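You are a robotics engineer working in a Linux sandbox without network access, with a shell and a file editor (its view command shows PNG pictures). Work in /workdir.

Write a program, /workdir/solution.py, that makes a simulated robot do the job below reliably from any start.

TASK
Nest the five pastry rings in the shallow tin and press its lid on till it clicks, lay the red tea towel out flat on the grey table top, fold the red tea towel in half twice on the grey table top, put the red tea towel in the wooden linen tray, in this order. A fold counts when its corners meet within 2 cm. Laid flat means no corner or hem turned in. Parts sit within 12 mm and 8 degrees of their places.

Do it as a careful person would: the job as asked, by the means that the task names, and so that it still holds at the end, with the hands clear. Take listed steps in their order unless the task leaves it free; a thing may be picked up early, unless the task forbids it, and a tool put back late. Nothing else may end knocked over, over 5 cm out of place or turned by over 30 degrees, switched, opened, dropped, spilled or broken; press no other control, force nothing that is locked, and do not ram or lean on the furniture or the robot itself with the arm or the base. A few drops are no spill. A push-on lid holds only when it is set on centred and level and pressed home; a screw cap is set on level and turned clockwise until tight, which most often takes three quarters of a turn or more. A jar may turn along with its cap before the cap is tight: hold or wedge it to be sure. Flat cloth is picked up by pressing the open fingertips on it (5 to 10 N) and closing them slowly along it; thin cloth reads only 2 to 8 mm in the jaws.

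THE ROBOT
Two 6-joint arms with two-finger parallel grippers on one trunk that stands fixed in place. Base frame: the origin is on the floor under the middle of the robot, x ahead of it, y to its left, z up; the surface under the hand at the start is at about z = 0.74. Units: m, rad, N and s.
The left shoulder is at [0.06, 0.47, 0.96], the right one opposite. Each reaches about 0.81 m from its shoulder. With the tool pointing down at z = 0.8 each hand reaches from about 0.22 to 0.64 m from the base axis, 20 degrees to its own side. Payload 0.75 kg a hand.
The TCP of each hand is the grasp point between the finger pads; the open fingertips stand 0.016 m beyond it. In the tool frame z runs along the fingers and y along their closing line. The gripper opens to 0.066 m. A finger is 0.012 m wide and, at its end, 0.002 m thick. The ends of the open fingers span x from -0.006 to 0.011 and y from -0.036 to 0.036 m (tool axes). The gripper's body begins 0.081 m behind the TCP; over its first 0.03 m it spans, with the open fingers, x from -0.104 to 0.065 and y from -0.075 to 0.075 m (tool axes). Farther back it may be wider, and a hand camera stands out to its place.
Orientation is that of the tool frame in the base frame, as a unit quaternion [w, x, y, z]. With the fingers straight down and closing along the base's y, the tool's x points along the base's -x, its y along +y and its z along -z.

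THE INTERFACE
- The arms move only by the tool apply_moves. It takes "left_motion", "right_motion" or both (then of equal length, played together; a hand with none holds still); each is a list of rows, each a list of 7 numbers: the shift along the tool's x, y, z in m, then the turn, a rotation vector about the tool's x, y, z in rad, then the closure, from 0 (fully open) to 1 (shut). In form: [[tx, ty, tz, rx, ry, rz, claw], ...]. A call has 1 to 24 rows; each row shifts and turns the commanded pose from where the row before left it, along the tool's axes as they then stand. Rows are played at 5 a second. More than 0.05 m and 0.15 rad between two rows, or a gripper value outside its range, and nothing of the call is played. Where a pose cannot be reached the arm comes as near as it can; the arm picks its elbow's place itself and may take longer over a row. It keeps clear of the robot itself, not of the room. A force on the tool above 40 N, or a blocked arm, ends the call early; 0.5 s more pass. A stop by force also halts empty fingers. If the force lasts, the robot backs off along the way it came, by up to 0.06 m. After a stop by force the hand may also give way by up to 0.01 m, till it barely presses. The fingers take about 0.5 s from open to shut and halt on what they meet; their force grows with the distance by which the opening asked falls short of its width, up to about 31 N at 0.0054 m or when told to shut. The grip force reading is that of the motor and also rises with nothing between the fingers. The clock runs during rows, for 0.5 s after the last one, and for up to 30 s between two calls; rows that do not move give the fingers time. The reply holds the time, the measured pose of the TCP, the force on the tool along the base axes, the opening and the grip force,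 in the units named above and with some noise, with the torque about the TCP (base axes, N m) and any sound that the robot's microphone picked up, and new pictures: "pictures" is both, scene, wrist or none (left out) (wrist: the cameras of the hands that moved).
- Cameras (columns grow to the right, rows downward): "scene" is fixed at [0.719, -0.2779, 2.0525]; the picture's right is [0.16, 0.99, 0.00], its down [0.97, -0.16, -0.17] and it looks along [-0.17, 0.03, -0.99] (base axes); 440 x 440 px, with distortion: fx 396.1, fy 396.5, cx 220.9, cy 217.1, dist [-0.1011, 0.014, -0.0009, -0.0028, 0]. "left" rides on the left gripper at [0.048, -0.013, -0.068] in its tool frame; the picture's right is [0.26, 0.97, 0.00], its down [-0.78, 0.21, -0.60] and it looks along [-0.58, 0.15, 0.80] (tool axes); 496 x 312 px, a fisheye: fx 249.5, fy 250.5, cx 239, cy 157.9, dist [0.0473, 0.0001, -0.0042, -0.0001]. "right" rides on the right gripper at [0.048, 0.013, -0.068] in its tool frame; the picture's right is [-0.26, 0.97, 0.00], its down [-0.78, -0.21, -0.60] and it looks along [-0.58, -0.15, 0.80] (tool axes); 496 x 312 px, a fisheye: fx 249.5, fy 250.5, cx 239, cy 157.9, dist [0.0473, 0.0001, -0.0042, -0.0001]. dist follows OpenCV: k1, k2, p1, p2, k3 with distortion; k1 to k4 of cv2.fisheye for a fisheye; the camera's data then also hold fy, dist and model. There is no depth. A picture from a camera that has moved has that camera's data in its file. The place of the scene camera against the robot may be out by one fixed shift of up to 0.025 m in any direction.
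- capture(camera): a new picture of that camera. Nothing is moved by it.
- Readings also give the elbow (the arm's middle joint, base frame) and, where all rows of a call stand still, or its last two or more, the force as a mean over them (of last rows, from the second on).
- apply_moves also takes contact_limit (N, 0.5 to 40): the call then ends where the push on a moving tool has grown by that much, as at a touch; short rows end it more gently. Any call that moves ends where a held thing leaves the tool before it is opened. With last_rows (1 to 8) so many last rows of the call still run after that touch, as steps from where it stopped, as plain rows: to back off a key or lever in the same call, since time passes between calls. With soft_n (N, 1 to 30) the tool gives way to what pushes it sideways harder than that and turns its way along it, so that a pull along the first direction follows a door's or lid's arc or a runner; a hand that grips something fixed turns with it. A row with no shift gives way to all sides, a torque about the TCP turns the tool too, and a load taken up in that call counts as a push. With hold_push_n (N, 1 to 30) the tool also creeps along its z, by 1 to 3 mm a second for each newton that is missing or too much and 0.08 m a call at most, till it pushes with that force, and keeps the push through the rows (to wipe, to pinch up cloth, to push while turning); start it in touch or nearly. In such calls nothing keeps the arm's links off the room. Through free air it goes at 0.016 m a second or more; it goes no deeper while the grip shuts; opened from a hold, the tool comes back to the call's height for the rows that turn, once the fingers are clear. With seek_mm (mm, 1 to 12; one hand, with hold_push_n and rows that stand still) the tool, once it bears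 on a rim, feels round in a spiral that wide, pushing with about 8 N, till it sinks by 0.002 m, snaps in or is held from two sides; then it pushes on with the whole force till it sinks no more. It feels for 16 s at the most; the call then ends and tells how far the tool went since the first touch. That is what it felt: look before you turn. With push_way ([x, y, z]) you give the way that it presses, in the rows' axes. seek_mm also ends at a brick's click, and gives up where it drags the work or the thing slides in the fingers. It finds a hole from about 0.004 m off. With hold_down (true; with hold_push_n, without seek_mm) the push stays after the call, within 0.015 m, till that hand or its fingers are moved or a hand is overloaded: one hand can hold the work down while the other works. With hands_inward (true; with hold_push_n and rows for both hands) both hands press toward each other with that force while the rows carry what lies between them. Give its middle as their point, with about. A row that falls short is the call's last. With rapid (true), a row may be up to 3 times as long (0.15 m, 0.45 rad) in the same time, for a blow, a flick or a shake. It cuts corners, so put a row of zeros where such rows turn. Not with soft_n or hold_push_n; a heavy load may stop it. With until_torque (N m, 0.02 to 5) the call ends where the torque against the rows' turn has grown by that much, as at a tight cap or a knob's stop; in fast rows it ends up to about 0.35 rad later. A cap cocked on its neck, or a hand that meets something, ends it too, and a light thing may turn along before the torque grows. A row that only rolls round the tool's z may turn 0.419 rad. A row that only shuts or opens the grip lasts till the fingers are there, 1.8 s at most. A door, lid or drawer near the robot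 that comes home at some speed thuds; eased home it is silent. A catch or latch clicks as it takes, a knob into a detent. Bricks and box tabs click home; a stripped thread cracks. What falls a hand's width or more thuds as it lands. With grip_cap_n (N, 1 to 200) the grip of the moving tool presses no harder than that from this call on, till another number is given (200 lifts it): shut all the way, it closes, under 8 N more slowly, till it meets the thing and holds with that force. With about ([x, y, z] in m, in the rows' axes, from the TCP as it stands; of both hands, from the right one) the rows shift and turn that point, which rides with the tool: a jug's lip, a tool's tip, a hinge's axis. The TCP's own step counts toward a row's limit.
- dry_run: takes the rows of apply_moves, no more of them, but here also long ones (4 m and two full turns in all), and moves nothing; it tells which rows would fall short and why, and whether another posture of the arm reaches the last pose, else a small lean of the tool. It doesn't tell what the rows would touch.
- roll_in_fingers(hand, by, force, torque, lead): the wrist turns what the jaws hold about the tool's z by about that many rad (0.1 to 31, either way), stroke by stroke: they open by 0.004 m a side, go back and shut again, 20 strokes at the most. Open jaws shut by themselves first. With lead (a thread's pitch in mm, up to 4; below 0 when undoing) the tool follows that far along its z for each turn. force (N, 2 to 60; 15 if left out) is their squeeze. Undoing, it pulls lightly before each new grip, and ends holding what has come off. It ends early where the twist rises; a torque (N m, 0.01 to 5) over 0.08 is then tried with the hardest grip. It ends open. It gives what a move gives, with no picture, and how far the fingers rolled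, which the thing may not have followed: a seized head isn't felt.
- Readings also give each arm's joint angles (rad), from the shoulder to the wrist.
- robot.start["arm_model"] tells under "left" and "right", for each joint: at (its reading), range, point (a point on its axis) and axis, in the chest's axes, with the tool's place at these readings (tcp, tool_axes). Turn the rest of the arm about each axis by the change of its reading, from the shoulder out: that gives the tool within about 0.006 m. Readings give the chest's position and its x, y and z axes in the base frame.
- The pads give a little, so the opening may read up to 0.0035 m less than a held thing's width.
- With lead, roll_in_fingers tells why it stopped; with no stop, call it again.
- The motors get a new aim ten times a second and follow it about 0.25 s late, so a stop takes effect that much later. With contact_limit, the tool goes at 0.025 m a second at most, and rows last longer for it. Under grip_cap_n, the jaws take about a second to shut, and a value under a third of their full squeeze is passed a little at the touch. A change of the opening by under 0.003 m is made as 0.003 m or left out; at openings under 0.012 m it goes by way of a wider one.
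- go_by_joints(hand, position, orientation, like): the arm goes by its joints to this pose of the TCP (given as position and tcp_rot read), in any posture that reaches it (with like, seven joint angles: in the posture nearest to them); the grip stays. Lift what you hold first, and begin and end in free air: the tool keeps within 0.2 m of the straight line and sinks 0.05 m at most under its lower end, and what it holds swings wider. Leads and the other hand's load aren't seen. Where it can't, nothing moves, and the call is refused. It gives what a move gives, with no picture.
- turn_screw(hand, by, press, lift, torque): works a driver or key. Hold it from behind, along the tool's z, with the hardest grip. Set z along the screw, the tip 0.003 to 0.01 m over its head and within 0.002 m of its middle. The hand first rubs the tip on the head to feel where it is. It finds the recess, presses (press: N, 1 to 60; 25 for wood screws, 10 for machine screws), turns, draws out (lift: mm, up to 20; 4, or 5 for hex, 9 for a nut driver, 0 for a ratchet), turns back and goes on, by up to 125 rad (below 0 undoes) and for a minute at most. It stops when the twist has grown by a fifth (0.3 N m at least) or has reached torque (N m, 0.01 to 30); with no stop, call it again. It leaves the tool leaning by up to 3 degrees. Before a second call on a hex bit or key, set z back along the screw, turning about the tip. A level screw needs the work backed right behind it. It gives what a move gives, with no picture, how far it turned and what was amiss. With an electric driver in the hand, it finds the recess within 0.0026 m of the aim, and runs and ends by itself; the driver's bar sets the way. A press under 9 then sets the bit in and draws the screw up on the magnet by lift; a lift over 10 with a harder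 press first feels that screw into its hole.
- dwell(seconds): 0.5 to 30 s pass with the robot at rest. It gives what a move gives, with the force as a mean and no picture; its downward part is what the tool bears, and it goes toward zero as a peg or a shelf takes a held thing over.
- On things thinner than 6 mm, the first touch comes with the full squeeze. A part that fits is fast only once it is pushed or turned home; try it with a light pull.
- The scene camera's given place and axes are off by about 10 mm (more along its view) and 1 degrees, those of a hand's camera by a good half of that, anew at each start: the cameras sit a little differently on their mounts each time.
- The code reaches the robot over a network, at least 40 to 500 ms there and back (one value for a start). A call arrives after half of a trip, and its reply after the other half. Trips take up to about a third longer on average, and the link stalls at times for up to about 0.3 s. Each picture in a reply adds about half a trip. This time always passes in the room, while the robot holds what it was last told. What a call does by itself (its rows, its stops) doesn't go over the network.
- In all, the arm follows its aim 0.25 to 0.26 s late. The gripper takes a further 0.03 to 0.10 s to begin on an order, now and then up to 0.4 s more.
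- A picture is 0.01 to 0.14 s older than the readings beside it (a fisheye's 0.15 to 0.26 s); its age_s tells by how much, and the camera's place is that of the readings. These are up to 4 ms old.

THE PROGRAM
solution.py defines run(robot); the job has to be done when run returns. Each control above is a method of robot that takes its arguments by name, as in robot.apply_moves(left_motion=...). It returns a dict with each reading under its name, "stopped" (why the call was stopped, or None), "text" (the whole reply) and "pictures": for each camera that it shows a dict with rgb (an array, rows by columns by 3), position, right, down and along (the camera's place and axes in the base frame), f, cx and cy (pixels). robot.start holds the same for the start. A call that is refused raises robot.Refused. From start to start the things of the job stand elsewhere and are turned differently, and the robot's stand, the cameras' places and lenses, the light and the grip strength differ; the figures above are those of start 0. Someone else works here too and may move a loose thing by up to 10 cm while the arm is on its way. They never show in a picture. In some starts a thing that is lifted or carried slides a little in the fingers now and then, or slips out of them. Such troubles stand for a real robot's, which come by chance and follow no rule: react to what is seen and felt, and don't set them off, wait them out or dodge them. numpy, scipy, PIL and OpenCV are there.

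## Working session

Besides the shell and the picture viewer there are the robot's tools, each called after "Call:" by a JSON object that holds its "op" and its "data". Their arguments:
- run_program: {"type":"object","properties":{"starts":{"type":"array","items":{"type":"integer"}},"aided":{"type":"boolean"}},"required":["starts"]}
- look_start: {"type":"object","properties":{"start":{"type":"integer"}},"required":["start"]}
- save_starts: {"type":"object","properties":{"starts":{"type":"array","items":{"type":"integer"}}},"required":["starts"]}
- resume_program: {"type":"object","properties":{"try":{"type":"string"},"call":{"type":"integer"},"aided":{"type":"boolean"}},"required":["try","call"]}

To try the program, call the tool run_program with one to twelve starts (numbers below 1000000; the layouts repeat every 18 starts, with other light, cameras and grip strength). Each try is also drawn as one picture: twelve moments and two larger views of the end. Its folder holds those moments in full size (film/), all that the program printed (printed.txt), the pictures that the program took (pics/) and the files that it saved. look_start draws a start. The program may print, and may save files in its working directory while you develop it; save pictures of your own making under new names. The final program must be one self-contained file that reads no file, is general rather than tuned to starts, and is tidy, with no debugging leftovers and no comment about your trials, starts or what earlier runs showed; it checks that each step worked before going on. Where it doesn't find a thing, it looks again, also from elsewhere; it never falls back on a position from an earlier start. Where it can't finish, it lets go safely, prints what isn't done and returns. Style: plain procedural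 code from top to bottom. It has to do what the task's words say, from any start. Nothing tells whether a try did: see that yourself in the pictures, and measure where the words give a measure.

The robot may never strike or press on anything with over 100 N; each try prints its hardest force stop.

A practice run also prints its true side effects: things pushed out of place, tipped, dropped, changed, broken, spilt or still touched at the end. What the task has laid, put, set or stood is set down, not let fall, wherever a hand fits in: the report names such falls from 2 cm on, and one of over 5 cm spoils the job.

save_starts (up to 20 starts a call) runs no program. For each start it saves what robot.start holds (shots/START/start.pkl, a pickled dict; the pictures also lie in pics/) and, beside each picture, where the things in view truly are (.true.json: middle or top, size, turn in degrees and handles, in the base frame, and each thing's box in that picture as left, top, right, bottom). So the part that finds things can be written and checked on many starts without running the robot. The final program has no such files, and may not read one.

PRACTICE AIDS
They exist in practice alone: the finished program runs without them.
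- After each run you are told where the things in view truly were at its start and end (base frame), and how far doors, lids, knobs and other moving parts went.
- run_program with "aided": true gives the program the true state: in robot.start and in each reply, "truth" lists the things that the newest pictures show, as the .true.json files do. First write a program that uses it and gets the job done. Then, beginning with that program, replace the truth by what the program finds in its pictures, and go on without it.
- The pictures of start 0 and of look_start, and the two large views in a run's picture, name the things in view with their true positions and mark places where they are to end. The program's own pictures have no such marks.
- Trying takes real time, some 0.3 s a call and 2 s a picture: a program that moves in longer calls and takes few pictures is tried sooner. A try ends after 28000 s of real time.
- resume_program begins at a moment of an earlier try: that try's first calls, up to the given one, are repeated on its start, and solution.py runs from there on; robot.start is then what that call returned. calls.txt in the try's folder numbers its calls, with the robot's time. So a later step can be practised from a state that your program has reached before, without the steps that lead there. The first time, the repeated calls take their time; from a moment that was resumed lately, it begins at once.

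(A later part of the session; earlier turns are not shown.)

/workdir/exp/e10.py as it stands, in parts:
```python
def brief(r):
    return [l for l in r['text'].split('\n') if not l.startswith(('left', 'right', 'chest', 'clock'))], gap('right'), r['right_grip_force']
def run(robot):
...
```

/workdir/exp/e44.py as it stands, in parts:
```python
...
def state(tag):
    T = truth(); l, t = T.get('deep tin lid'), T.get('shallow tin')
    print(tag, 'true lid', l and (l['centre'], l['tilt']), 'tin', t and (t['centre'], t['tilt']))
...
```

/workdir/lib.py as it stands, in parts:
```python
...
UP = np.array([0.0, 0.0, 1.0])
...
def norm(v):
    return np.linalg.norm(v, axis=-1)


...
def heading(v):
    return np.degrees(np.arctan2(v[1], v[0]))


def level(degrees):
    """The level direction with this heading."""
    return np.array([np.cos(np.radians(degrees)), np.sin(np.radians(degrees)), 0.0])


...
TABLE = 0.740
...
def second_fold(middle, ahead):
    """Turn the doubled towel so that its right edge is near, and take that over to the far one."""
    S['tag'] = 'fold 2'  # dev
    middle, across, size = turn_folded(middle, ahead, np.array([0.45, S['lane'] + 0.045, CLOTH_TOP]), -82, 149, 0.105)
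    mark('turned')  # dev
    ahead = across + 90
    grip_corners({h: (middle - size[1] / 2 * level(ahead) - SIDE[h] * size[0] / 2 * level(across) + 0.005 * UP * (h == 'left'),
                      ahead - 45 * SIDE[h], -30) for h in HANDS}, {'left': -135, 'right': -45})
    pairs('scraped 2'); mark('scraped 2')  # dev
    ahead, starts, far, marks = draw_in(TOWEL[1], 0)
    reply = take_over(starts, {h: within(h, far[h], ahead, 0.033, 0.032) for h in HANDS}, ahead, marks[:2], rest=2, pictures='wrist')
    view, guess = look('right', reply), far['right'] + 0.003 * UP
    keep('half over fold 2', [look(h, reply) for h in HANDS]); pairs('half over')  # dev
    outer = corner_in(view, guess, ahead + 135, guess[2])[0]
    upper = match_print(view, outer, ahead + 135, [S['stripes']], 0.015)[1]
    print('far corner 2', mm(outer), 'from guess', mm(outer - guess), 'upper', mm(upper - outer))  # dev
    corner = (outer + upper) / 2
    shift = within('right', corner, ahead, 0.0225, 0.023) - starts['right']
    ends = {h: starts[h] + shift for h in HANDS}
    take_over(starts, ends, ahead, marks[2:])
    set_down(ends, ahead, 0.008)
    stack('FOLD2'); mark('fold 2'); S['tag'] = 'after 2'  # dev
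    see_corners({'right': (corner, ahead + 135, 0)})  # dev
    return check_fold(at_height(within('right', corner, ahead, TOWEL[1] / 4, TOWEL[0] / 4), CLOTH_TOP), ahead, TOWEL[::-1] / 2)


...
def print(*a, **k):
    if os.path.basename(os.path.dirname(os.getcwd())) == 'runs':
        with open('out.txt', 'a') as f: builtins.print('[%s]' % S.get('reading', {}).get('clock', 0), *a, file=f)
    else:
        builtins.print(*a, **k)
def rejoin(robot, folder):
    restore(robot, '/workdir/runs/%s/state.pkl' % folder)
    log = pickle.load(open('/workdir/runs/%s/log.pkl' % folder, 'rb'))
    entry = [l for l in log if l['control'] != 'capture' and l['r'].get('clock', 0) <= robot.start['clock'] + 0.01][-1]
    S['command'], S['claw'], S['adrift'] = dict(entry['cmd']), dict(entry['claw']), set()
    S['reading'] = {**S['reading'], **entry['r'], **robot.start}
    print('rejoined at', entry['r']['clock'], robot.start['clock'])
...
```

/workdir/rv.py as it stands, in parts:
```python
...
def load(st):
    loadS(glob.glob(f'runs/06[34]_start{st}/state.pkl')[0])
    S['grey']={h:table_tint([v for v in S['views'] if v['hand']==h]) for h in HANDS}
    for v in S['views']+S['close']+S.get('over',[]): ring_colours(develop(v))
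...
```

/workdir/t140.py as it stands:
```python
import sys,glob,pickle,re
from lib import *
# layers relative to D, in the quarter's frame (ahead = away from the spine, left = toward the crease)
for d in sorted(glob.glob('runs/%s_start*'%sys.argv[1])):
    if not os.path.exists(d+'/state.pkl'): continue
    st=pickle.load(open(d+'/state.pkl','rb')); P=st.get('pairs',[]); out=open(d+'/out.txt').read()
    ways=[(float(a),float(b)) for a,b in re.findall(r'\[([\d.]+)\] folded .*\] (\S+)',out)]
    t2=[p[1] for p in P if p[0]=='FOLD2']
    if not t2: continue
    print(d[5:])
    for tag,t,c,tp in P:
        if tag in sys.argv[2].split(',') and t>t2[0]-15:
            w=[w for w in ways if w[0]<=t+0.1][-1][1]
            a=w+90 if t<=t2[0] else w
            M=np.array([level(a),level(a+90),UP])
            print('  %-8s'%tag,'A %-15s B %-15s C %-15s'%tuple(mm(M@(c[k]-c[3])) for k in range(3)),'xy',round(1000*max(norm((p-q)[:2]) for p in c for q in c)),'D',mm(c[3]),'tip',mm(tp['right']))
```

```bash
cd /workdir && cat t161.py t162.py pt.py; python3 t161.py 130; python3 t162.py 130
```

```text
import sys,glob,pickle,re,os
from lib import *
rows=[]
for run in sys.argv[1:]:
  for d in sorted(glob.glob('runs/%s_start*'%run)):
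    if not os.path.exists(d+'/state.pkl'): continue
    st=pickle.load(open(d+'/state.pkl','rb')); P=st.get('pairs',[]); out=open(d+'/out.txt').read()
    t2=[p for p in P if p[0]=='FOLD2']
    if not t2: continue
    t2=t2[0]
    last=lambda tag:[p for p in P if p[0]==tag and p[1]<=t2[1]][-1]
    di,ho,ov,dn=map(last,('drawn in','half over','over','down'))
    a=heading(di[3]['left']-di[3]['right'])-90
    M=np.array([level(a),level(a+90),UP]); f=lambda v:'%d,%d'%tuple(mm(M@v)[:2])
    print(d[5:].replace('_start','/'),'a %3d span %d %d'%(a,mm(norm(di[3]['left']-di[3]['right'])),mm(norm(ov[3]['left']-ov[3]['right']))),'shift R %-8s'%f(ov[3]['right']-di[3]['right']),'D-R0 %-8s'%f(di[2][3]-di[3]['right']),'D moves %-7s %-7s %-7s %-7s'%(f(ho[2][3]-di[2][3]),f(ov[2][3]-ho[2][3]),f(dn[2][3]-ov[2][3]),f(t2[2][3]-dn[2][3])),'R ov-dn %-7s'%f(dn[3]['right']-ov[3]['right']),'z %d %d'%(mm(ov[3]['right'][2]-TABLE),mm(dn[3]['right'][2]-TABLE)),'C-D %-7s B-D %-7s'%(f(t2[2][2]-t2[2][3]),f(t2[2][1]-t2[2][3])))
import sys,glob,pickle,re,os
from lib import *
for run in sys.argv[1:]:
  for d in sorted(glob.glob('runs/%s_start*'%run),key=lambda d:(int(d[-2:])%2,d)):
    if not os.path.exists(d+'/state.pkl'): continue
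    st=pickle.load(open(d+'/state.pkl','rb')); P=st.get('pairs',[])
    t2=[i for i,p in enumerate(P) if p[0]=='FOLD2']
    if not t2: continue
    i2=t2[0]; i0=[i for i,p in enumerate(P[:i2]) if p[0]=='over'][-1]
    di=[p for p in P[:i2] if p[0]=='drawn in'][-1]
    a=heading(di[3]['left']-di[3]['right'])-90
    M=np.array([level(a),level(a+90),UP]); f=lambda v,n=3:','.join(map(str,mm(M@v)[:n]))
    o=at_height(P[i0][3]['right'],TABLE)
    print(d[5:].replace('_start','/'))
    for name,g in (('tip',lambda p:p[3]['right']),('D',lambda p:p[2][3]),('C',lambda p:p[2][2]),('B',lambda p:p[2][1])):
        print('   %-3s'%name,' '.join('%s %-11s'%(p[0][:2] if name=='tip' else '  ',f(g(p)-o)) for p in P[i0:i2+1] if p[0]!='down'or not int(d[-2:])%2))
import sys,glob,pickle,os
from viz import *
# pt.py cols scale 'tag[:hand],tag..' RUN...   (turned upright, last of each tag and hand)
cols=int(sys.argv[1]); sc=float(sys.argv[2]); ims=[]
for r in sys.argv[4:]:
  for d in sorted(glob.glob('runs/%s*'%r)):
    if not os.path.exists(d+'/state.pkl'): continue
    P=pickle.load(open(d+'/state.pkl','rb'))['pics']
    for t in sys.argv[3].split(','):
        tag,_,hand=t.partition(':'); m=[p for p in P if p.get('tag')==tag and p['hand'].startswith(hand)]
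        im=m[-1]['rgb'][:312,:,::-1] if m else np.zeros((312,496,3),np.uint8)
        ims.append(text(cv2.resize(np.ascontiguousarray(im[::-1,::-1]),None,fx=sc,fy=sc,interpolation=cv2.INTER_AREA if sc<1 else cv2.INTER_CUBIC),'%s %s'%(d[5:].replace('_start','/'),t)))
grid(ims,cols)
130/36 a   7 span 192 192 shift R 223,-35  D-R0 237,-57  D moves 0,0     3,-2    -4,-2   -5,1    R ov-dn 0,0     z 17 7 C-D 7,-5    B-D 4,-11  
130/39 a   8 span 197 198 shift R 218,-22  D-R0 233,-46  D moves 0,0     8,0     2,1     0,-1    R ov-dn 5,2     z 15 10 C-D 0,5     B-D -1,-4  
130/41 a   4 span 192 191 shift R 227,-27  D-R0 234,-52  D moves 2,0     17,0    -2,-6   1,-3    R ov-dn 1,-2    z 18 9 C-D -1,11   B-D -5,-3  
130/43 a   8 span 185 182 shift R 215,-9   D-R0 231,-29  D moves 0,0     3,3     -2,-2   -5,-4   R ov-dn 3,0     z 17 10 C-D 1,-13   B-D 6,-16  
130/44 a   9 span 194 192 shift R 214,-14  D-R0 226,-36  D moves 0,0     1,-2    -1,-4   5,-5    R ov-dn 4,0     z 16 9 C-D 19,10   B-D 32,-4  
130/45 a   9 span 186 181 shift R 224,1    D-R0 233,-37  D moves 1,0     8,3     -4,1    -1,-4   R ov-dn 0,-2    z 18 8 C-D 16,-1   B-D 5,10   
130/46 a  14 span 197 196 shift R 227,-12  D-R0 241,-36  D moves 4,-1    6,0     1,-1    -5,-1   R ov-dn 2,0     z 18 7 C-D 6,0     B-D 5,0    
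130/47 a   9 span 188 186 shift R 211,-22  D-R0 231,-42  D moves 0,0     7,-1    -5,-4   -5,-5   R ov-dn 0,-2    z 20 7 C-D 0,1     B-D 0,3    
130/48 a  13 span 192 192 shift R 215,-17  D-R0 232,-45  D moves 0,0     2,0     -7,-6   -5,-2   R ov-dn 0,0     z 18 6 C-D 4,3     B-D 11,2   
130/49 a  10 span 201 199 shift R 228,-12  D-R0 243,-31  D moves 4,-2    3,1     -2,-1   -5,-3   R ov-dn 0,-1    z 19 6 C-D 12,-5   B-D 13,-6  
130/61 a  11 span 171 168 shift R 230,-27  D-R0 236,-53  D moves 0,0     5,0     4,-2    -2,-1   R ov-dn 5,-1    z 18 12 C-D 9,-10   B-D 5,-24  
130/72 a   7 span 181 177 shift R 232,-22  D-R0 234,-52  D moves 0,0     0,-1    -2,-5   3,-7    R ov-dn 5,-4    z 18 11 C-D 35,-11  B-D 36,-25 
130/36
   tip ov 0,0,17      pi 0,0,7       le -1,0,7      le 0,0,7       do 0,0,7       op 5,-11,9     ea 12,-14,17   co 35,-36,16   FO 35,-36,66  
   D      16,-25,1       12,-26,1       12,-27,1       12,-27,1       12,-27,1       7,-26,1        8,-27,1        8,-27,1        7,-27,1    
   C      -12,-4,30      -13,-4,20      -13,-4,20      -13,-4,20      -13,-4,20      -16,-9,25      13,-29,14      14,-29,7       15,-32,6   
   B      -18,-3,45      -18,-4,35      -18,-4,35      -18,-4,35      -18,-4,35      5,-33,11       10,-35,8       10,-35,8       11,-37,6   
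130/44
   tip ov 0,0,16      pi 2,1,11      le 4,0,9       le 4,0,9       do 4,0,9       op 17,-13,10   ea 17,-10,19   co 41,-35,17   FO 41,-33,70  
   D      12,-24,1       12,-24,1       11,-28,1       11,-28,1       11,-28,1       18,-33,1       18,-33,1       18,-33,1       17,-33,1   
   C      -14,-4,28      -12,-3,23      -11,-4,22      -10,-4,22      -10,-4,22      13,-14,32      26,-6,38       38,-22,13      36,-23,10  
   B      -9,4,34        -6,5,29        -6,4,28        -6,4,28        -6,4,28        20,-19,41      23,-12,45      49,-35,1       48,-37,1   
130/46
   tip ov 0,0,18      pi 2,0,7       le 2,0,7       le 2,0,7       do 2,0,7       op 9,-8,9      ea 19,-8,19    co 38,-34,14   FO 37,-33,66  
   D      24,-24,1       25,-25,1       25,-25,1       25,-25,1       25,-25,1       19,-24,1       23,-26,1       23,-26,1       20,-26,1   
   C      -8,1,41        -4,3,30        -4,3,30        -4,3,30        -4,3,30        7,-8,24        25,-23,13      27,-24,5       26,-25,9   
   B      -11,-3,40      -5,1,31        -5,1,31        -5,1,31        -5,1,31        17,-21,10      27,-24,12      28,-26,3       25,-26,8   
130/48
   tip ov 0,0,18      pi 0,0,6       le 0,0,6       le 0,0,6       do 0,0,6       op 6,-11,8     ea 11,-13,17   co 34,-37,15   FO 36,-38,66  
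   D      19,-28,1       13,-33,1       12,-34,1       12,-34,1       12,-34,1       7,-34,1        9,-36,1        9,-36,1        8,-36,1    
   C      -13,-7,42      -13,-8,30      -13,-8,30      -13,-8,30      -13,-8,30      9,-11,26       13,-22,25      16,-29,11      12,-33,24  
   B      -11,-9,44      -13,-9,32      -13,-9,32      -13,-9,31      -13,-9,31      12,-27,24      19,-32,12      20,-34,11      18,-34,9   
130/72
   tip ov 0,0,18      pi 3,0,12      le 4,-4,11     le 5,-4,11     do 5,-4,11     op 14,-19,11   ea 19,-16,22   co 39,-43,19   FO 36,-41,68  
   D      2,-31,1        2,-31,1        0,-36,1        0,-36,1        0,-36,1        4,-42,1        4,-42,1        4,-42,1        3,-43,1    
   C      -12,2,46       -11,-1,40      -9,-4,39       -9,-4,39       -9,-4,39       22,3,42        14,14,56       39,-53,3       38,-54,3   
   B      -20,-12,48     -17,-11,42     -15,-15,41     -15,-15,41     -15,-15,41     14,-33,51      18,-30,52      40,-68,1       39,-68,1   
130/39
   tip ov 0,0,15      pi 4,2,10      le 4,2,10      le 5,2,10      op 15,-7,12    ea 17,-9,21    co 40,-33,19   FO 38,-34,67  
   D      24,-24,1       25,-24,1       26,-23,1       26,-23,1       26,-24,1       26,-24,1       26,-24,1       26,-24,1   
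   C      -6,2,21        -1,4,16        -1,4,16        0,4,16         20,-14,24      20,-14,24      25,-20,16      25,-19,16  
   B      -19,-5,42      -15,-3,36      -15,-2,36      -15,-2,36      18,-20,24      23,-25,20      25,-27,15      25,-28,12  
130/41
   tip ov 0,0,18      pi 2,0,11      le 1,-1,10     le 1,-2,9      op 12,-13,7    ea 16,-10,17   co 40,-34,17   FO 39,-33,67  
   D      26,-24,1       24,-27,1       24,-29,1       24,-30,1       27,-34,1       27,-34,1       27,-34,1       25,-33,1   
   C      -4,7,22        -3,7,14        -3,6,13        -4,5,13        16,-14,28      22,-19,21      26,-22,13      24,-22,15  
   B      -13,-3,38      -12,-3,31      -12,-4,30      -12,-5,29      8,-27,23       15,-31,17      17,-32,16      19,-36,11  
130/43
   tip ov 0,0,17      pi 3,0,10      le 3,0,10      le 3,0,10      op 11,-11,11   ea 18,-12,20   co 40,-33,19   FO 42,-34,70  
   D      19,-18,1       18,-19,1       18,-20,1       17,-20,1       12,-23,1       13,-24,1       13,-24,1       12,-24,1   
   C      -7,-3,18       -5,-2,11       -5,-2,11       -5,-3,11       -4,-3,26       10,-33,21      14,-36,9       13,-37,12  
   B      -16,-12,48     -13,-12,40     -13,-12,40     -14,-12,40     11,-30,24      18,-39,1       18,-39,1       18,-40,1   
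130/45
   tip ov 0,0,18      pi -1,-1,8     le 0,-2,8      le 0,-2,8      op 13,-13,9    ea 15,-13,19   co 37,-34,17   FO 36,-36,64  
   D      18,-36,1       14,-35,1       14,-35,1       14,-35,1       15,-37,1       15,-38,1       15,-38,1       14,-39,1   
   C      -6,-2,44       -7,-3,34       -6,-4,34       -6,-4,34       19,-38,18      29,-38,1       30,-38,1       30,-40,1   
   B      -8,-10,39      -9,-11,30      -8,-12,30      -8,-12,30      19,-27,12      19,-28,4       19,-28,5       18,-29,4   
130/47
   tip ov 0,0,20      pi 0,-1,7      le 0,-2,7      le 0,-2,7      op 9,-13,9     ea 12,-12,17   co 37,-34,14   FO 35,-37,64  
   D      27,-21,1       23,-26,1       23,-26,1       23,-26,1       19,-29,1       20,-29,1       20,-29,1       18,-31,1   
   C      -12,3,45       -13,1,32       -14,0,31       -14,0,31       6,-12,27       14,-22,21      19,-28,8       18,-30,11  
   B      -13,-1,45      -14,-2,32      -14,-3,31      -14,-3,31      13,-16,25      18,-24,13      20,-26,7       17,-28,9   
130/49
   tip ov 0,0,19      pi 0,-1,6      le 0,-1,6      le 0,-1,6      op 10,-7,8     ea 14,-10,15   co 36,-34,14   FO 38,-35,64  
   D      22,-19,1       20,-20,1       20,-20,1       20,-20,1       18,-16,1       19,-22,1       19,-22,1       15,-23,1   
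   C      -3,3,44        -5,2,31        -5,2,31        -5,2,31        21,-15,26      29,-24,10      31,-25,9       28,-28,8   
   B      -6,-2,44       -6,-3,31       -6,-3,31       -6,-3,31       22,-20,15      31,-27,10      32,-28,7       28,-30,7   
130/61
   tip ov 0,0,18      pi 4,-1,12     le 5,-1,12     le 5,-1,12     op 15,-12,13   ea 16,-15,23   co 40,-36,20   FO 41,-36,72  
   D      12,-27,1       15,-28,1       15,-28,1       15,-28,1       15,-27,1       15,-28,1       15,-28,1       13,-29,1   
   C      -14,-5,43      -10,-6,36      -10,-6,36      -10,-6,36      15,-29,28      20,-33,24      24,-36,8       22,-39,6   
   B      -23,-13,43     -17,-13,37     -17,-13,37     -17,-13,37     8,-38,31       20,-51,2       20,-52,3       18,-52,3   
```

```bash
cd /workdir && cat > t170.py <<'E'
import sys,glob,pickle,re,os
from lib import *
rows=[]
for run in sys.argv[1:]:
  for d in sorted(glob.glob('runs/%s_start*'%run)):
    if not os.path.exists(d+'/state.pkl'): continue
    st=pickle.load(open(d+'/state.pkl','rb')); P=st.get('pairs',[]); out=open(d+'/out.txt').read()
    t2=[p for p in P if p[0]=='FOLD2']
    if not t2: continue
    t2=t2[0]
    last=lambda tag:[p for p in P if p[0]==tag and p[1]<=t2[1]][-1]
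    di,ov,dn,sc,f2=map(last,('drawn in','over','down','scraped 2','fold 2'))
    L=pickle.load(open(d+'/log.pkl','rb'))
    rd=lambda t:[l['r'] for l in L if l['control']!='capture' and l['r']['clock']<=t+0.01][-1]
    a=heading(di[3]['left']-di[3]['right'])-90
    M=np.array([level(a),level(a+90),UP]); f=lambda v:(M@v)[:2]*1000
    pin=ov[3]['right']
    steps=[eval(x) for t,x in re.findall(r'\[([\d.]+)\] scraped (\[.*?\])',out) if float(t)<=sc[1]+0.1][-1]
    cs=[eval(x) for x in re.findall(r'corners fold 2 (\{.*\})',out)][-1]
    seen_=np.array(cs['right'][0])
    r=dict(id=d[5:].replace('_start','/'),gap=rd(ov[1])['right_finger_gap']*1000,gf=rd(ov[1])['right_grip_force'],z=(dn[3]['right'][2]-TABLE)*1000,span=norm(di[3]['left']-di[3]['right'])*1000,step=steps[1],way=cs['right'][1]-a,
      BC0=f(f2[2][1]-f2[2][2]),Cs=f(f2[2][2]-seen_),Ctip=f(f2[2][2]-sc[3]['right']),stip=f(seen_-sc[3]['right']),C=f(t2[2][2]-pin),B=f(t2[2][1]-pin),D=f(t2[2][3]-pin),A=f(t2[2][0]-pin),slide=f(dn[3]['right']-pin))
    rows.append(r)
pickle.dump(rows,open('rows170.pkl','wb'))
for r in sorted(rows,key=lambda r:r['C'][0]+r['B'][0]):
    print(r['id'],' '.join('%s %s'%(k,('%5.1f'%v if np.isscalar(v) else '%3d,%3d'%tuple(v))) for k,v in r.items() if k!='id'))
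E
python3 t170.py 127 128 130
```

```text
128/63 gap   2.7 gf  32.8 z   4.4 span 190.8 step   2.0 way  38.4 BC0  33, 11 Cs  -1, -2 Ctip -39,-28 stip -37,-26 C   3,-36 B   6,-54 D  -3,-49 A   5,-48 slide  -2, -8
130/36 gap   2.7 gf  14.8 z   6.8 span 192.3 step   2.0 way  42.2 BC0  20,  7 Cs  -4,  1 Ctip -38,-31 stip -33,-32 C  14,-31 B  10,-37 D   7,-26 A  12,-24 slide   0,  0
127/65 gap   2.6 gf  29.8 z   6.9 span 189.2 step   2.0 way  46.0 BC0  15,  6 Cs  -7,  2 Ctip -39,-29 stip -31,-31 C  11,-28 B  18,-36 D  12,-31 A  15,-32 slide   0,  0
130/48 gap   2.7 gf  21.9 z   6.4 span 192.5 step   2.0 way  43.3 BC0  13, 16 Cs  -1, -1 Ctip -35,-35 stip -33,-34 C  11,-32 B  18,-34 D   7,-35 A  13,-36 slide   0,  0
128/38 gap   2.6 gf  32.6 z   7.6 span 190.7 step   2.0 way  44.2 BC0  14,  6 Cs  -8,  0 Ctip -45,-31 stip -36,-30 C  12,-26 B  17,-45 D  10,-41 A  21,-37 slide   1,  0
130/43 gap   2.7 gf  33.5 z   9.7 span 184.6 step   2.0 way  40.3 BC0  17,  6 Cs  -6, -1 Ctip -41,-34 stip -34,-32 C  13,-37 B  18,-40 D  12,-24 A  11,-31 slide   2,  0
128/64 gap   2.6 gf  29.4 z   9.0 span 190.1 step   2.0 way  39.7 BC0  32,  7 Cs   0,  1 Ctip -36,-29 stip -36,-31 C  16,-20 B  16,-33 D   8,-24 A  15,-24 slide  -1,  0
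128/62 gap   2.4 gf  20.9 z   9.0 span 196.4 step   2.0 way  42.0 BC0  25, 12 Cs  -5,  2 Ctip -41,-27 stip -35,-29 C  23,-27 B  10,-27 D  18,-33 A  24,-28 slide   4, -4
130/47 gap   2.5 gf  32.9 z   7.0 span 188.5 step   2.0 way  41.0 BC0  13, 19 Cs  -6,  1 Ctip -42,-30 stip -36,-32 C  17,-29 B  17,-27 D  17,-30 A  11,-30 slide   0, -1
127/62 gap   2.8 gf  16.1 z   6.2 span 198.1 step   2.0 way  42.8 BC0  15, 13 Cs  -5,  1 Ctip -39,-27 stip -34,-28 C  18,-32 B  16,-34 D   8,-45 A  14,-37 slide   0, -2
128/65 gap   2.4 gf  30.3 z   9.8 span 184.9 step   2.0 way  41.5 BC0  25,  4 Cs  -6,  2 Ctip -42,-32 stip -36,-35 C  19,-27 B  18,-44 D   4,-39 A  13,-35 slide   1,  0
128/70 gap   2.6 gf  30.5 z   4.8 span 197.5 step   2.0 way  43.7 BC0  26, 14 Cs  -9, -3 Ctip -39,-34 stip -30,-31 C  17,-37 B  21,-52 D   6,-52 A  12,-46 slide   0, -6
130/61 gap   2.6 gf  33.1 z  12.3 span 171.0 step   3.0 way  43.4 BC0  15,  1 Cs  -7, -2 Ctip -42,-34 stip -35,-32 C  22,-38 B  18,-52 D  13,-28 A  16,-36 slide   4,  0
127/70 gap   2.4 gf  31.1 z   4.2 span 195.6 step   2.0 way  43.2 BC0  10,  6 Cs  -8, -4 Ctip -38,-37 stip -29,-33 C  19,-33 B  21,-39 D  19,-48 A  18,-40 slide   0,  0
127/61 gap   2.4 gf  33.4 z   4.4 span 192.3 step   2.0 way  43.4 BC0  13,  6 Cs  -4, -3 Ctip -36,-34 stip -31,-31 C  19,-40 B  21,-42 D   6,-48 A   8,-41 slide   0, -2
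130/41 gap   2.7 gf  33.1 z   9.2 span 192.1 step   2.0 way  43.7 BC0  29, 11 Cs  -3,  1 Ctip -37,-31 stip -33,-33 C  23,-22 B  19,-35 D  24,-33 A  30,-29 slide   0, -1
127/72 gap   2.5 gf  27.9 z   5.5 span 184.4 step   1.0 way  42.6 BC0  10, 17 Cs  -1,  1 Ctip -36,-30 stip -34,-31 C  19,-33 B  27,-38 D  20,-43 A  17,-37 slide   0, -1
128/67 gap   2.7 gf  29.6 z   4.6 span 192.1 step   2.0 way  43.0 BC0  21, 12 Cs   2,  3 Ctip -31,-31 stip -34,-34 C  24,-26 B  23,-32 D  20,-39 A  27,-30 slide  -1, -2
130/45 gap   2.4 gf  33.3 z   7.6 span 186.0 step   2.0 way  39.3 BC0  24, 12 Cs  -1, -3 Ctip -41,-34 stip -39,-31 C  29,-39 B  18,-28 D  13,-38 A  22,-26 slide   0, -2
130/39 gap   2.9 gf  21.2 z   9.8 span 197.5 step   2.0 way  45.5 BC0  22, 11 Cs  -4,  0 Ctip -29,-29 stip -24,-29 C  25,-19 B  25,-28 D  25,-24 A  29,-20 slide   4,  2
130/46 gap   2.6 gf  32.7 z   6.7 span 196.7 step   2.0 way  40.9 BC0  13,  9 Cs   0,  3 Ctip -35,-29 stip -35,-32 C  25,-25 B  24,-25 D  19,-25 A  25,-23 slide   1,  0
128/69 gap   2.5 gf  33.5 z   9.2 span 193.4 step   2.0 way  42.2 BC0  13,  4 Cs   1,  2 Ctip -31,-28 stip -33,-31 C  26,-29 B  26,-37 D  12,-24 A  15,-27 slide   1, -1
128/71 gap   2.6 gf  27.8 z   7.1 span 193.8 step   2.0 way  45.8 BC0  13,  9 Cs   4, -1 Ctip -25,-35 stip -30,-33 C  28,-29 B  27,-35 D  19,-38 A  25,-31 slide   1,  0
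130/49 gap   2.7 gf  27.3 z   5.9 span 200.6 step   2.0 way  41.6 BC0  17, 14 Cs   3,  2 Ctip -29,-28 stip -32,-30 C  27,-28 B  28,-29 D  15,-23 A  20,-24 slide   0,  0
127/64 gap   2.5 gf  29.0 z   6.1 span 197.6 step   2.0 way  43.5 BC0  17,  4 Cs   0,  0 Ctip -32,-30 stip -33,-31 C  28,-30 B  27,-41 D  24,-40 A  24,-36 slide  -1, -1
127/67 gap   2.7 gf  29.9 z   3.5 span 194.2 step   2.0 way  40.1 BC0   8,  6 Cs   1,  2 Ctip -30,-27 stip -32,-30 C  25,-32 B  30,-34 D  18,-43 A  17,-36 slide   0, -2
127/69 gap   2.5 gf  33.1 z   8.7 span 194.5 step   2.0 way  42.0 BC0  24, 26 Cs   1,  3 Ctip -34,-31 stip -36,-34 C  25,-16 B  31, -4 D  23,-12 A  23, -4 slide   0,  0
128/66 gap   2.5 gf  32.8 z   6.4 span 195.5 step   2.0 way  41.8 BC0  18, 22 Cs  -2, -1 Ctip -38,-32 stip -36,-31 C  34,-45 B  39,-25 D   7,-58 A  15,-48 slide   1, -5
130/72 gap   2.5 gf  27.7 z  11.2 span 180.8 step   2.0 way  41.5 BC0  22,  9 Cs  -2,  0 Ctip -38,-29 stip -35,-30 C  37,-53 B  39,-68 D   2,-43 A  14,-38 slide   4, -4
130/44 gap   2.5 gf  31.9 z   9.3 span 193.5 step   2.0 way  43.7 BC0  21, 21 Cs  -5,  2 Ctip -43,-30 stip -37,-32 C  35,-22 B  48,-37 D  16,-33 A  23,-27 slide   3,  0
128/61 gap   2.4 gf  33.5 z   7.5 span 183.8 step   2.0 way  40.5 BC0  19,  0 Cs  -7, -1 Ctip -42,-33 stip -35,-31 C  49,-42 B  42,-71 D  43,-52 A  44,-60 slide   0, -2
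127/71 gap   2.5 gf  27.4 z   7.7 span 192.9 step   2.0 way  42.2 BC0  10, 14 Cs   3, -1 Ctip -33,-31 stip -37,-30 C  40,-45 B  51,-46 D  27,-53 A  26,-49 slide   2, -6
```

```bash
cd /workdir && python3 t140.py 130 'FOLD2,spun,gripped,laid,TRAY' | cut -c1-130; python3 pt.py 4 0.8 'tray' 130
```

```text
130_start36
  FOLD2    A [5, 2, 0]       B [4, -10, 5]     C [8, -5, 5]      xy 13 D [480, -304, 741] tip [508, -310, 806]
  spun     A [5, 2, 0]       B [4, -9, 7]      C [7, -5, 7]      xy 11 D [531, -83, 741] tip [350, -159, 971]
  gripped  A [8, 2, 0]       B [4, -9, 8]      C [7, -6, 8]      xy 12 D [533, -99, 741] tip [413, -192, 765]
  laid     A [5, 2, 1]       B [0, -12, 6]     C [-3, -8, 6]     xy 15 D [515, -431, 747] tip [398, -546, 760]
  TRAY     A [5, 2, 1]       B [1, -13, 6]     C [-3, -9, 5]     xy 16 D [515, -429, 747] tip [396, -543, 836]
130_start39
  FOLD2    A [4, 3, 7]       B [-1, -4, 11]    C [0, 5, 15]      xy 9 D [490, -266, 741] tip [504, -274, 807]
  spun     A [5, 4, 6]       B [1, -2, 11]     C [1, 2, 13]      xy 7 D [503, -11, 741] tip [348, -125, 973]
  gripped  A [6, 4, 6]       B [1, -2, 11]     C [1, 1, 12]      xy 8 D [514, -19, 741] tip [420, -159, 768]
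  laid     A [-1, 0, 6]      B [-2, -6, 10]    C [-20, 2, 11]    xy 20 D [516, -319, 747] tip [411, -484, 761]
  TRAY     A [-1, -1, 6]     B [-2, -6, 10]    C [-20, 1, 11]    xy 20 D [516, -319, 747] tip [410, -483, 838]
130_start41
  FOLD2    A [6, 4, 7]       B [-5, -3, 10]    C [-1, 11, 14]    xy 14 D [487, -201, 741] tip [501, -200, 807]
  spun     A [5, 2, 6]       B [-7, -4, 10]    C [-4, 3, 14]     xy 13 D [501, 59, 741] tip [330, -58, 973]
  gripped  A [5, 2, 6]       B [-6, -4, 10]    C [-3, 4, 13]     xy 12 D [500, 69, 741] tip [421, -91, 765]
  laid     A [0, 1, 7]       B [-8, -4, 10]    C [-17, 5, 14]    xy 18 D [549, -257, 747] tip [453, -431, 764]
  TRAY     A [0, 1, 7]       B [-8, -4, 9]     C [-17, 5, 14]    xy 18 D [549, -257, 747] tip [450, -429, 843]
130_start43
  FOLD2    A [-1, -7, 1]     B [6, -16, 0]     C [2, -13, 11]    xy 17 D [479, -216, 741] tip [510, -221, 810]
  spun     A [0, -6, 1]      B [7, -14, 0]     C [1, -13, 12]    xy 16 D [504, -13, 741] tip [349, -107, 974]
130_start44
  FOLD2    A [7, 6, 3]       B [32, -4, 0]     C [19, 10, 9]     xy 32 D [483, -189, 741] tip [507, -185, 810]
  spun     A [7, 6, 3]       B [33, -2, 0]     C [19, 10, 8]     xy 33 D [526, 6, 741] tip [333, -58, 972]
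  gripped  A [6, 7, 3]       B [30, 1, 0]      C [15, 8, 7]      xy 30 D [526, 5, 741] tip [409, -97, 766]
  laid     A [-8, 5, 2]      B [10, 0, 0]      C [-3, 2, 6]      xy 18 D [538, -372, 747] tip [410, -493, 762]
  TRAY     A [-8, 6, 2]      B [10, 1, 0]      C [-3, 2, 6]      xy 18 D [539, -372, 747] tip [406, -495, 836]
130_start45
  FOLD2    A [8, 13, 2]      B [4, 11, 3]      C [16, 0, 0]      xy 16 D [490, -229, 741] tip [512, -222, 804]
  spun     A [9, 13, 3]      B [6, 11, 3]      C [21, 0, 0]      xy 21 D [521, -27, 741] tip [348, -115, 972]
  gripped  A [9, 13, 3]      B [7, 12, 4]      C [22, 0, 0]      xy 22 D [520, -24, 741] tip [423, -153, 764]
  laid     A [-2, 14, 2]     B [-2, 16, 4]     C [12, 5, 0]      xy 18 D [524, -427, 747] tip [419, -575, 759]
  TRAY     A [-2, 14, 2]     B [-3, 16, 4]     C [12, 5, 0]      xy 19 D [524, -426, 747] tip [420, -571, 835]
130_start46
  FOLD2    A [6, 3, 5]       B [5, 0, 7]       C [6, 1, 8]       xy 6 D [514, -232, 741] tip [533, -235, 806]
  spun     A [6, 3, 6]       B [5, 2, 8]       C [8, 0, 9]       xy 8 D [537, -53, 741] tip [350, -121, 972]
  gripped  A [7, 2, 7]       B [4, 1, 8]       C [-1, -1, 9]     xy 8 D [541, -80, 741] tip [401, -150, 767]
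  laid     A [-14, 2, 17]    B [0, -12, 12]    C [-7, -8, 19]    xy 20 D [572, -408, 747] tip [435, -494, 762]
  TRAY     A [-12, 1, 16]    B [1, -13, 10]    C [-5, -9, 17]    xy 19 D [572, -408, 747] tip [431, -495, 839]
130_start47
  FOLD2    A [-6, 0, 7]      B [-1, 3, 8]      C [0, 1, 10]      xy 6 D [481, -233, 741] tip [499, -236, 804]
  spun     A [-5, -1, 7]     B [-1, 1, 8]      C [1, -2, 10]     xy 6 D [509, 7, 741] tip [351, -101, 970]
  gripped  A [-4, -1, 5]     B [-1, 1, 7]      C [0, -6, 9]      xy 7 D [514, -2, 741] tip [418, -131, 765]
  laid     A [-6, 0, 7]      B [-6, 4, 7]      C [-8, -8, 6]     xy 13 D [551, -403, 747] tip [444, -540, 760]
  TRAY     A [-6, 0, 6]      B [-6, 4, 7]      C [-8, -8, 6]     xy 13 D [551, -402, 747] tip [440, -537, 838]
130_start48
  FOLD2    A [6, 0, 7]       B [11, 2, 8]      C [4, 3, 23]      xy 11 D [490, -225, 741] tip [518, -220, 806]
  spun     A [6, 1, 7]       B [11, 4, 8]      C [4, 2, 17]      xy 12 D [518, 8, 741] tip [350, -96, 970]
  gripped  A [7, 0, 6]       B [10, 1, 10]     C [1, -1, 14]     xy 10 D [526, -15, 741] tip [416, -119, 764]
  laid     A [-2, -1, 5]     B [-2, -2, 8]     C [-12, -5, 16]   xy 13 D [554, -431, 747] tip [432, -533, 760]
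  TRAY     A [-1, -1, 5]     B [0, -2, 9]      C [-11, -5, 17]   xy 12 D [554, -430, 747] tip [431, -531, 835]
130_start49
  FOLD2    A [5, -1, 1]      B [13, -6, 6]     C [12, -5, 7]     xy 15 D [495, -188, 741] tip [519, -196, 804]
  spun     A [5, 0, 1]       B [12, -6, 6]     C [11, -4, 8]     xy 13 D [513, 31, 741] tip [349, -76, 971]
  gripped  A [7, 0, 1]       B [14, -5, 6]     C [11, -4, 7]     xy 15 D [520, 21, 741] tip [425, -111, 769]
  laid     A [3, 8, 4]       B [-16, 6, 10]    C [-22, 5, 9]     xy 24 D [586, -356, 747] tip [462, -500, 761]
  TRAY     A [4, 7, 4]       B [-15, 5, 9]     C [-20, 4, 8]     xy 23 D [586, -356, 747] tip [461, -498, 839]
130_start61
  FOLD2    A [4, -8, 1]      B [5, -24, 2]     C [9, -10, 5]     xy 24 D [501, -231, 741] tip [530, -233, 812]
  spun     A [4, -8, 1]      B [7, -25, 2]     C [8, -13, 5]     xy 26 D [504, -9, 741] tip [348, -106, 973]
  gripped  A [4, -10, 1]     B [5, -26, 2]     C [3, -20, 5]     xy 27 D [506, -13, 741] tip [423, -136, 770]
  laid     A [0, -11, 0]     B [-1, -20, 2]    C [-16, -6, 8]    xy 21 D [524, -376, 747] tip [443, -533, 760]
  TRAY     A [0, -11, 0]     B [-1, -21, 2]    C [-15, -6, 9]    xy 21 D [524, -376, 747] tip [441, -532, 838]
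130_start72
  FOLD2    A [12, 5, 0]      B [37, -24, 0]    C [35, -9, 2]     xy 44 D [482, -307, 741] tip [514, -300, 808]
  spun     A [11, 5, 0]      B [40, -19, 0]    C [36, -5, 2]     xy 45 D [527, -103, 741] tip [348, -165, 972]
  gripped  A [14, 5, 0]      B [42, -19, 0]    C [35, -8, 2]     xy 47 D [530, -107, 741] tip [417, -210, 768]
  laid     A [7, 3, 0]       B [29, -26, 0]    C [7, -14, 3]     xy 39 D [512, -415, 747] tip [399, -553, 759]
  TRAY     A [7, 3, 0]       B [29, -26, 0]    C [7, -15, 3]     xy 39 D [512, -415, 747] tip [395, -551, 837]
```

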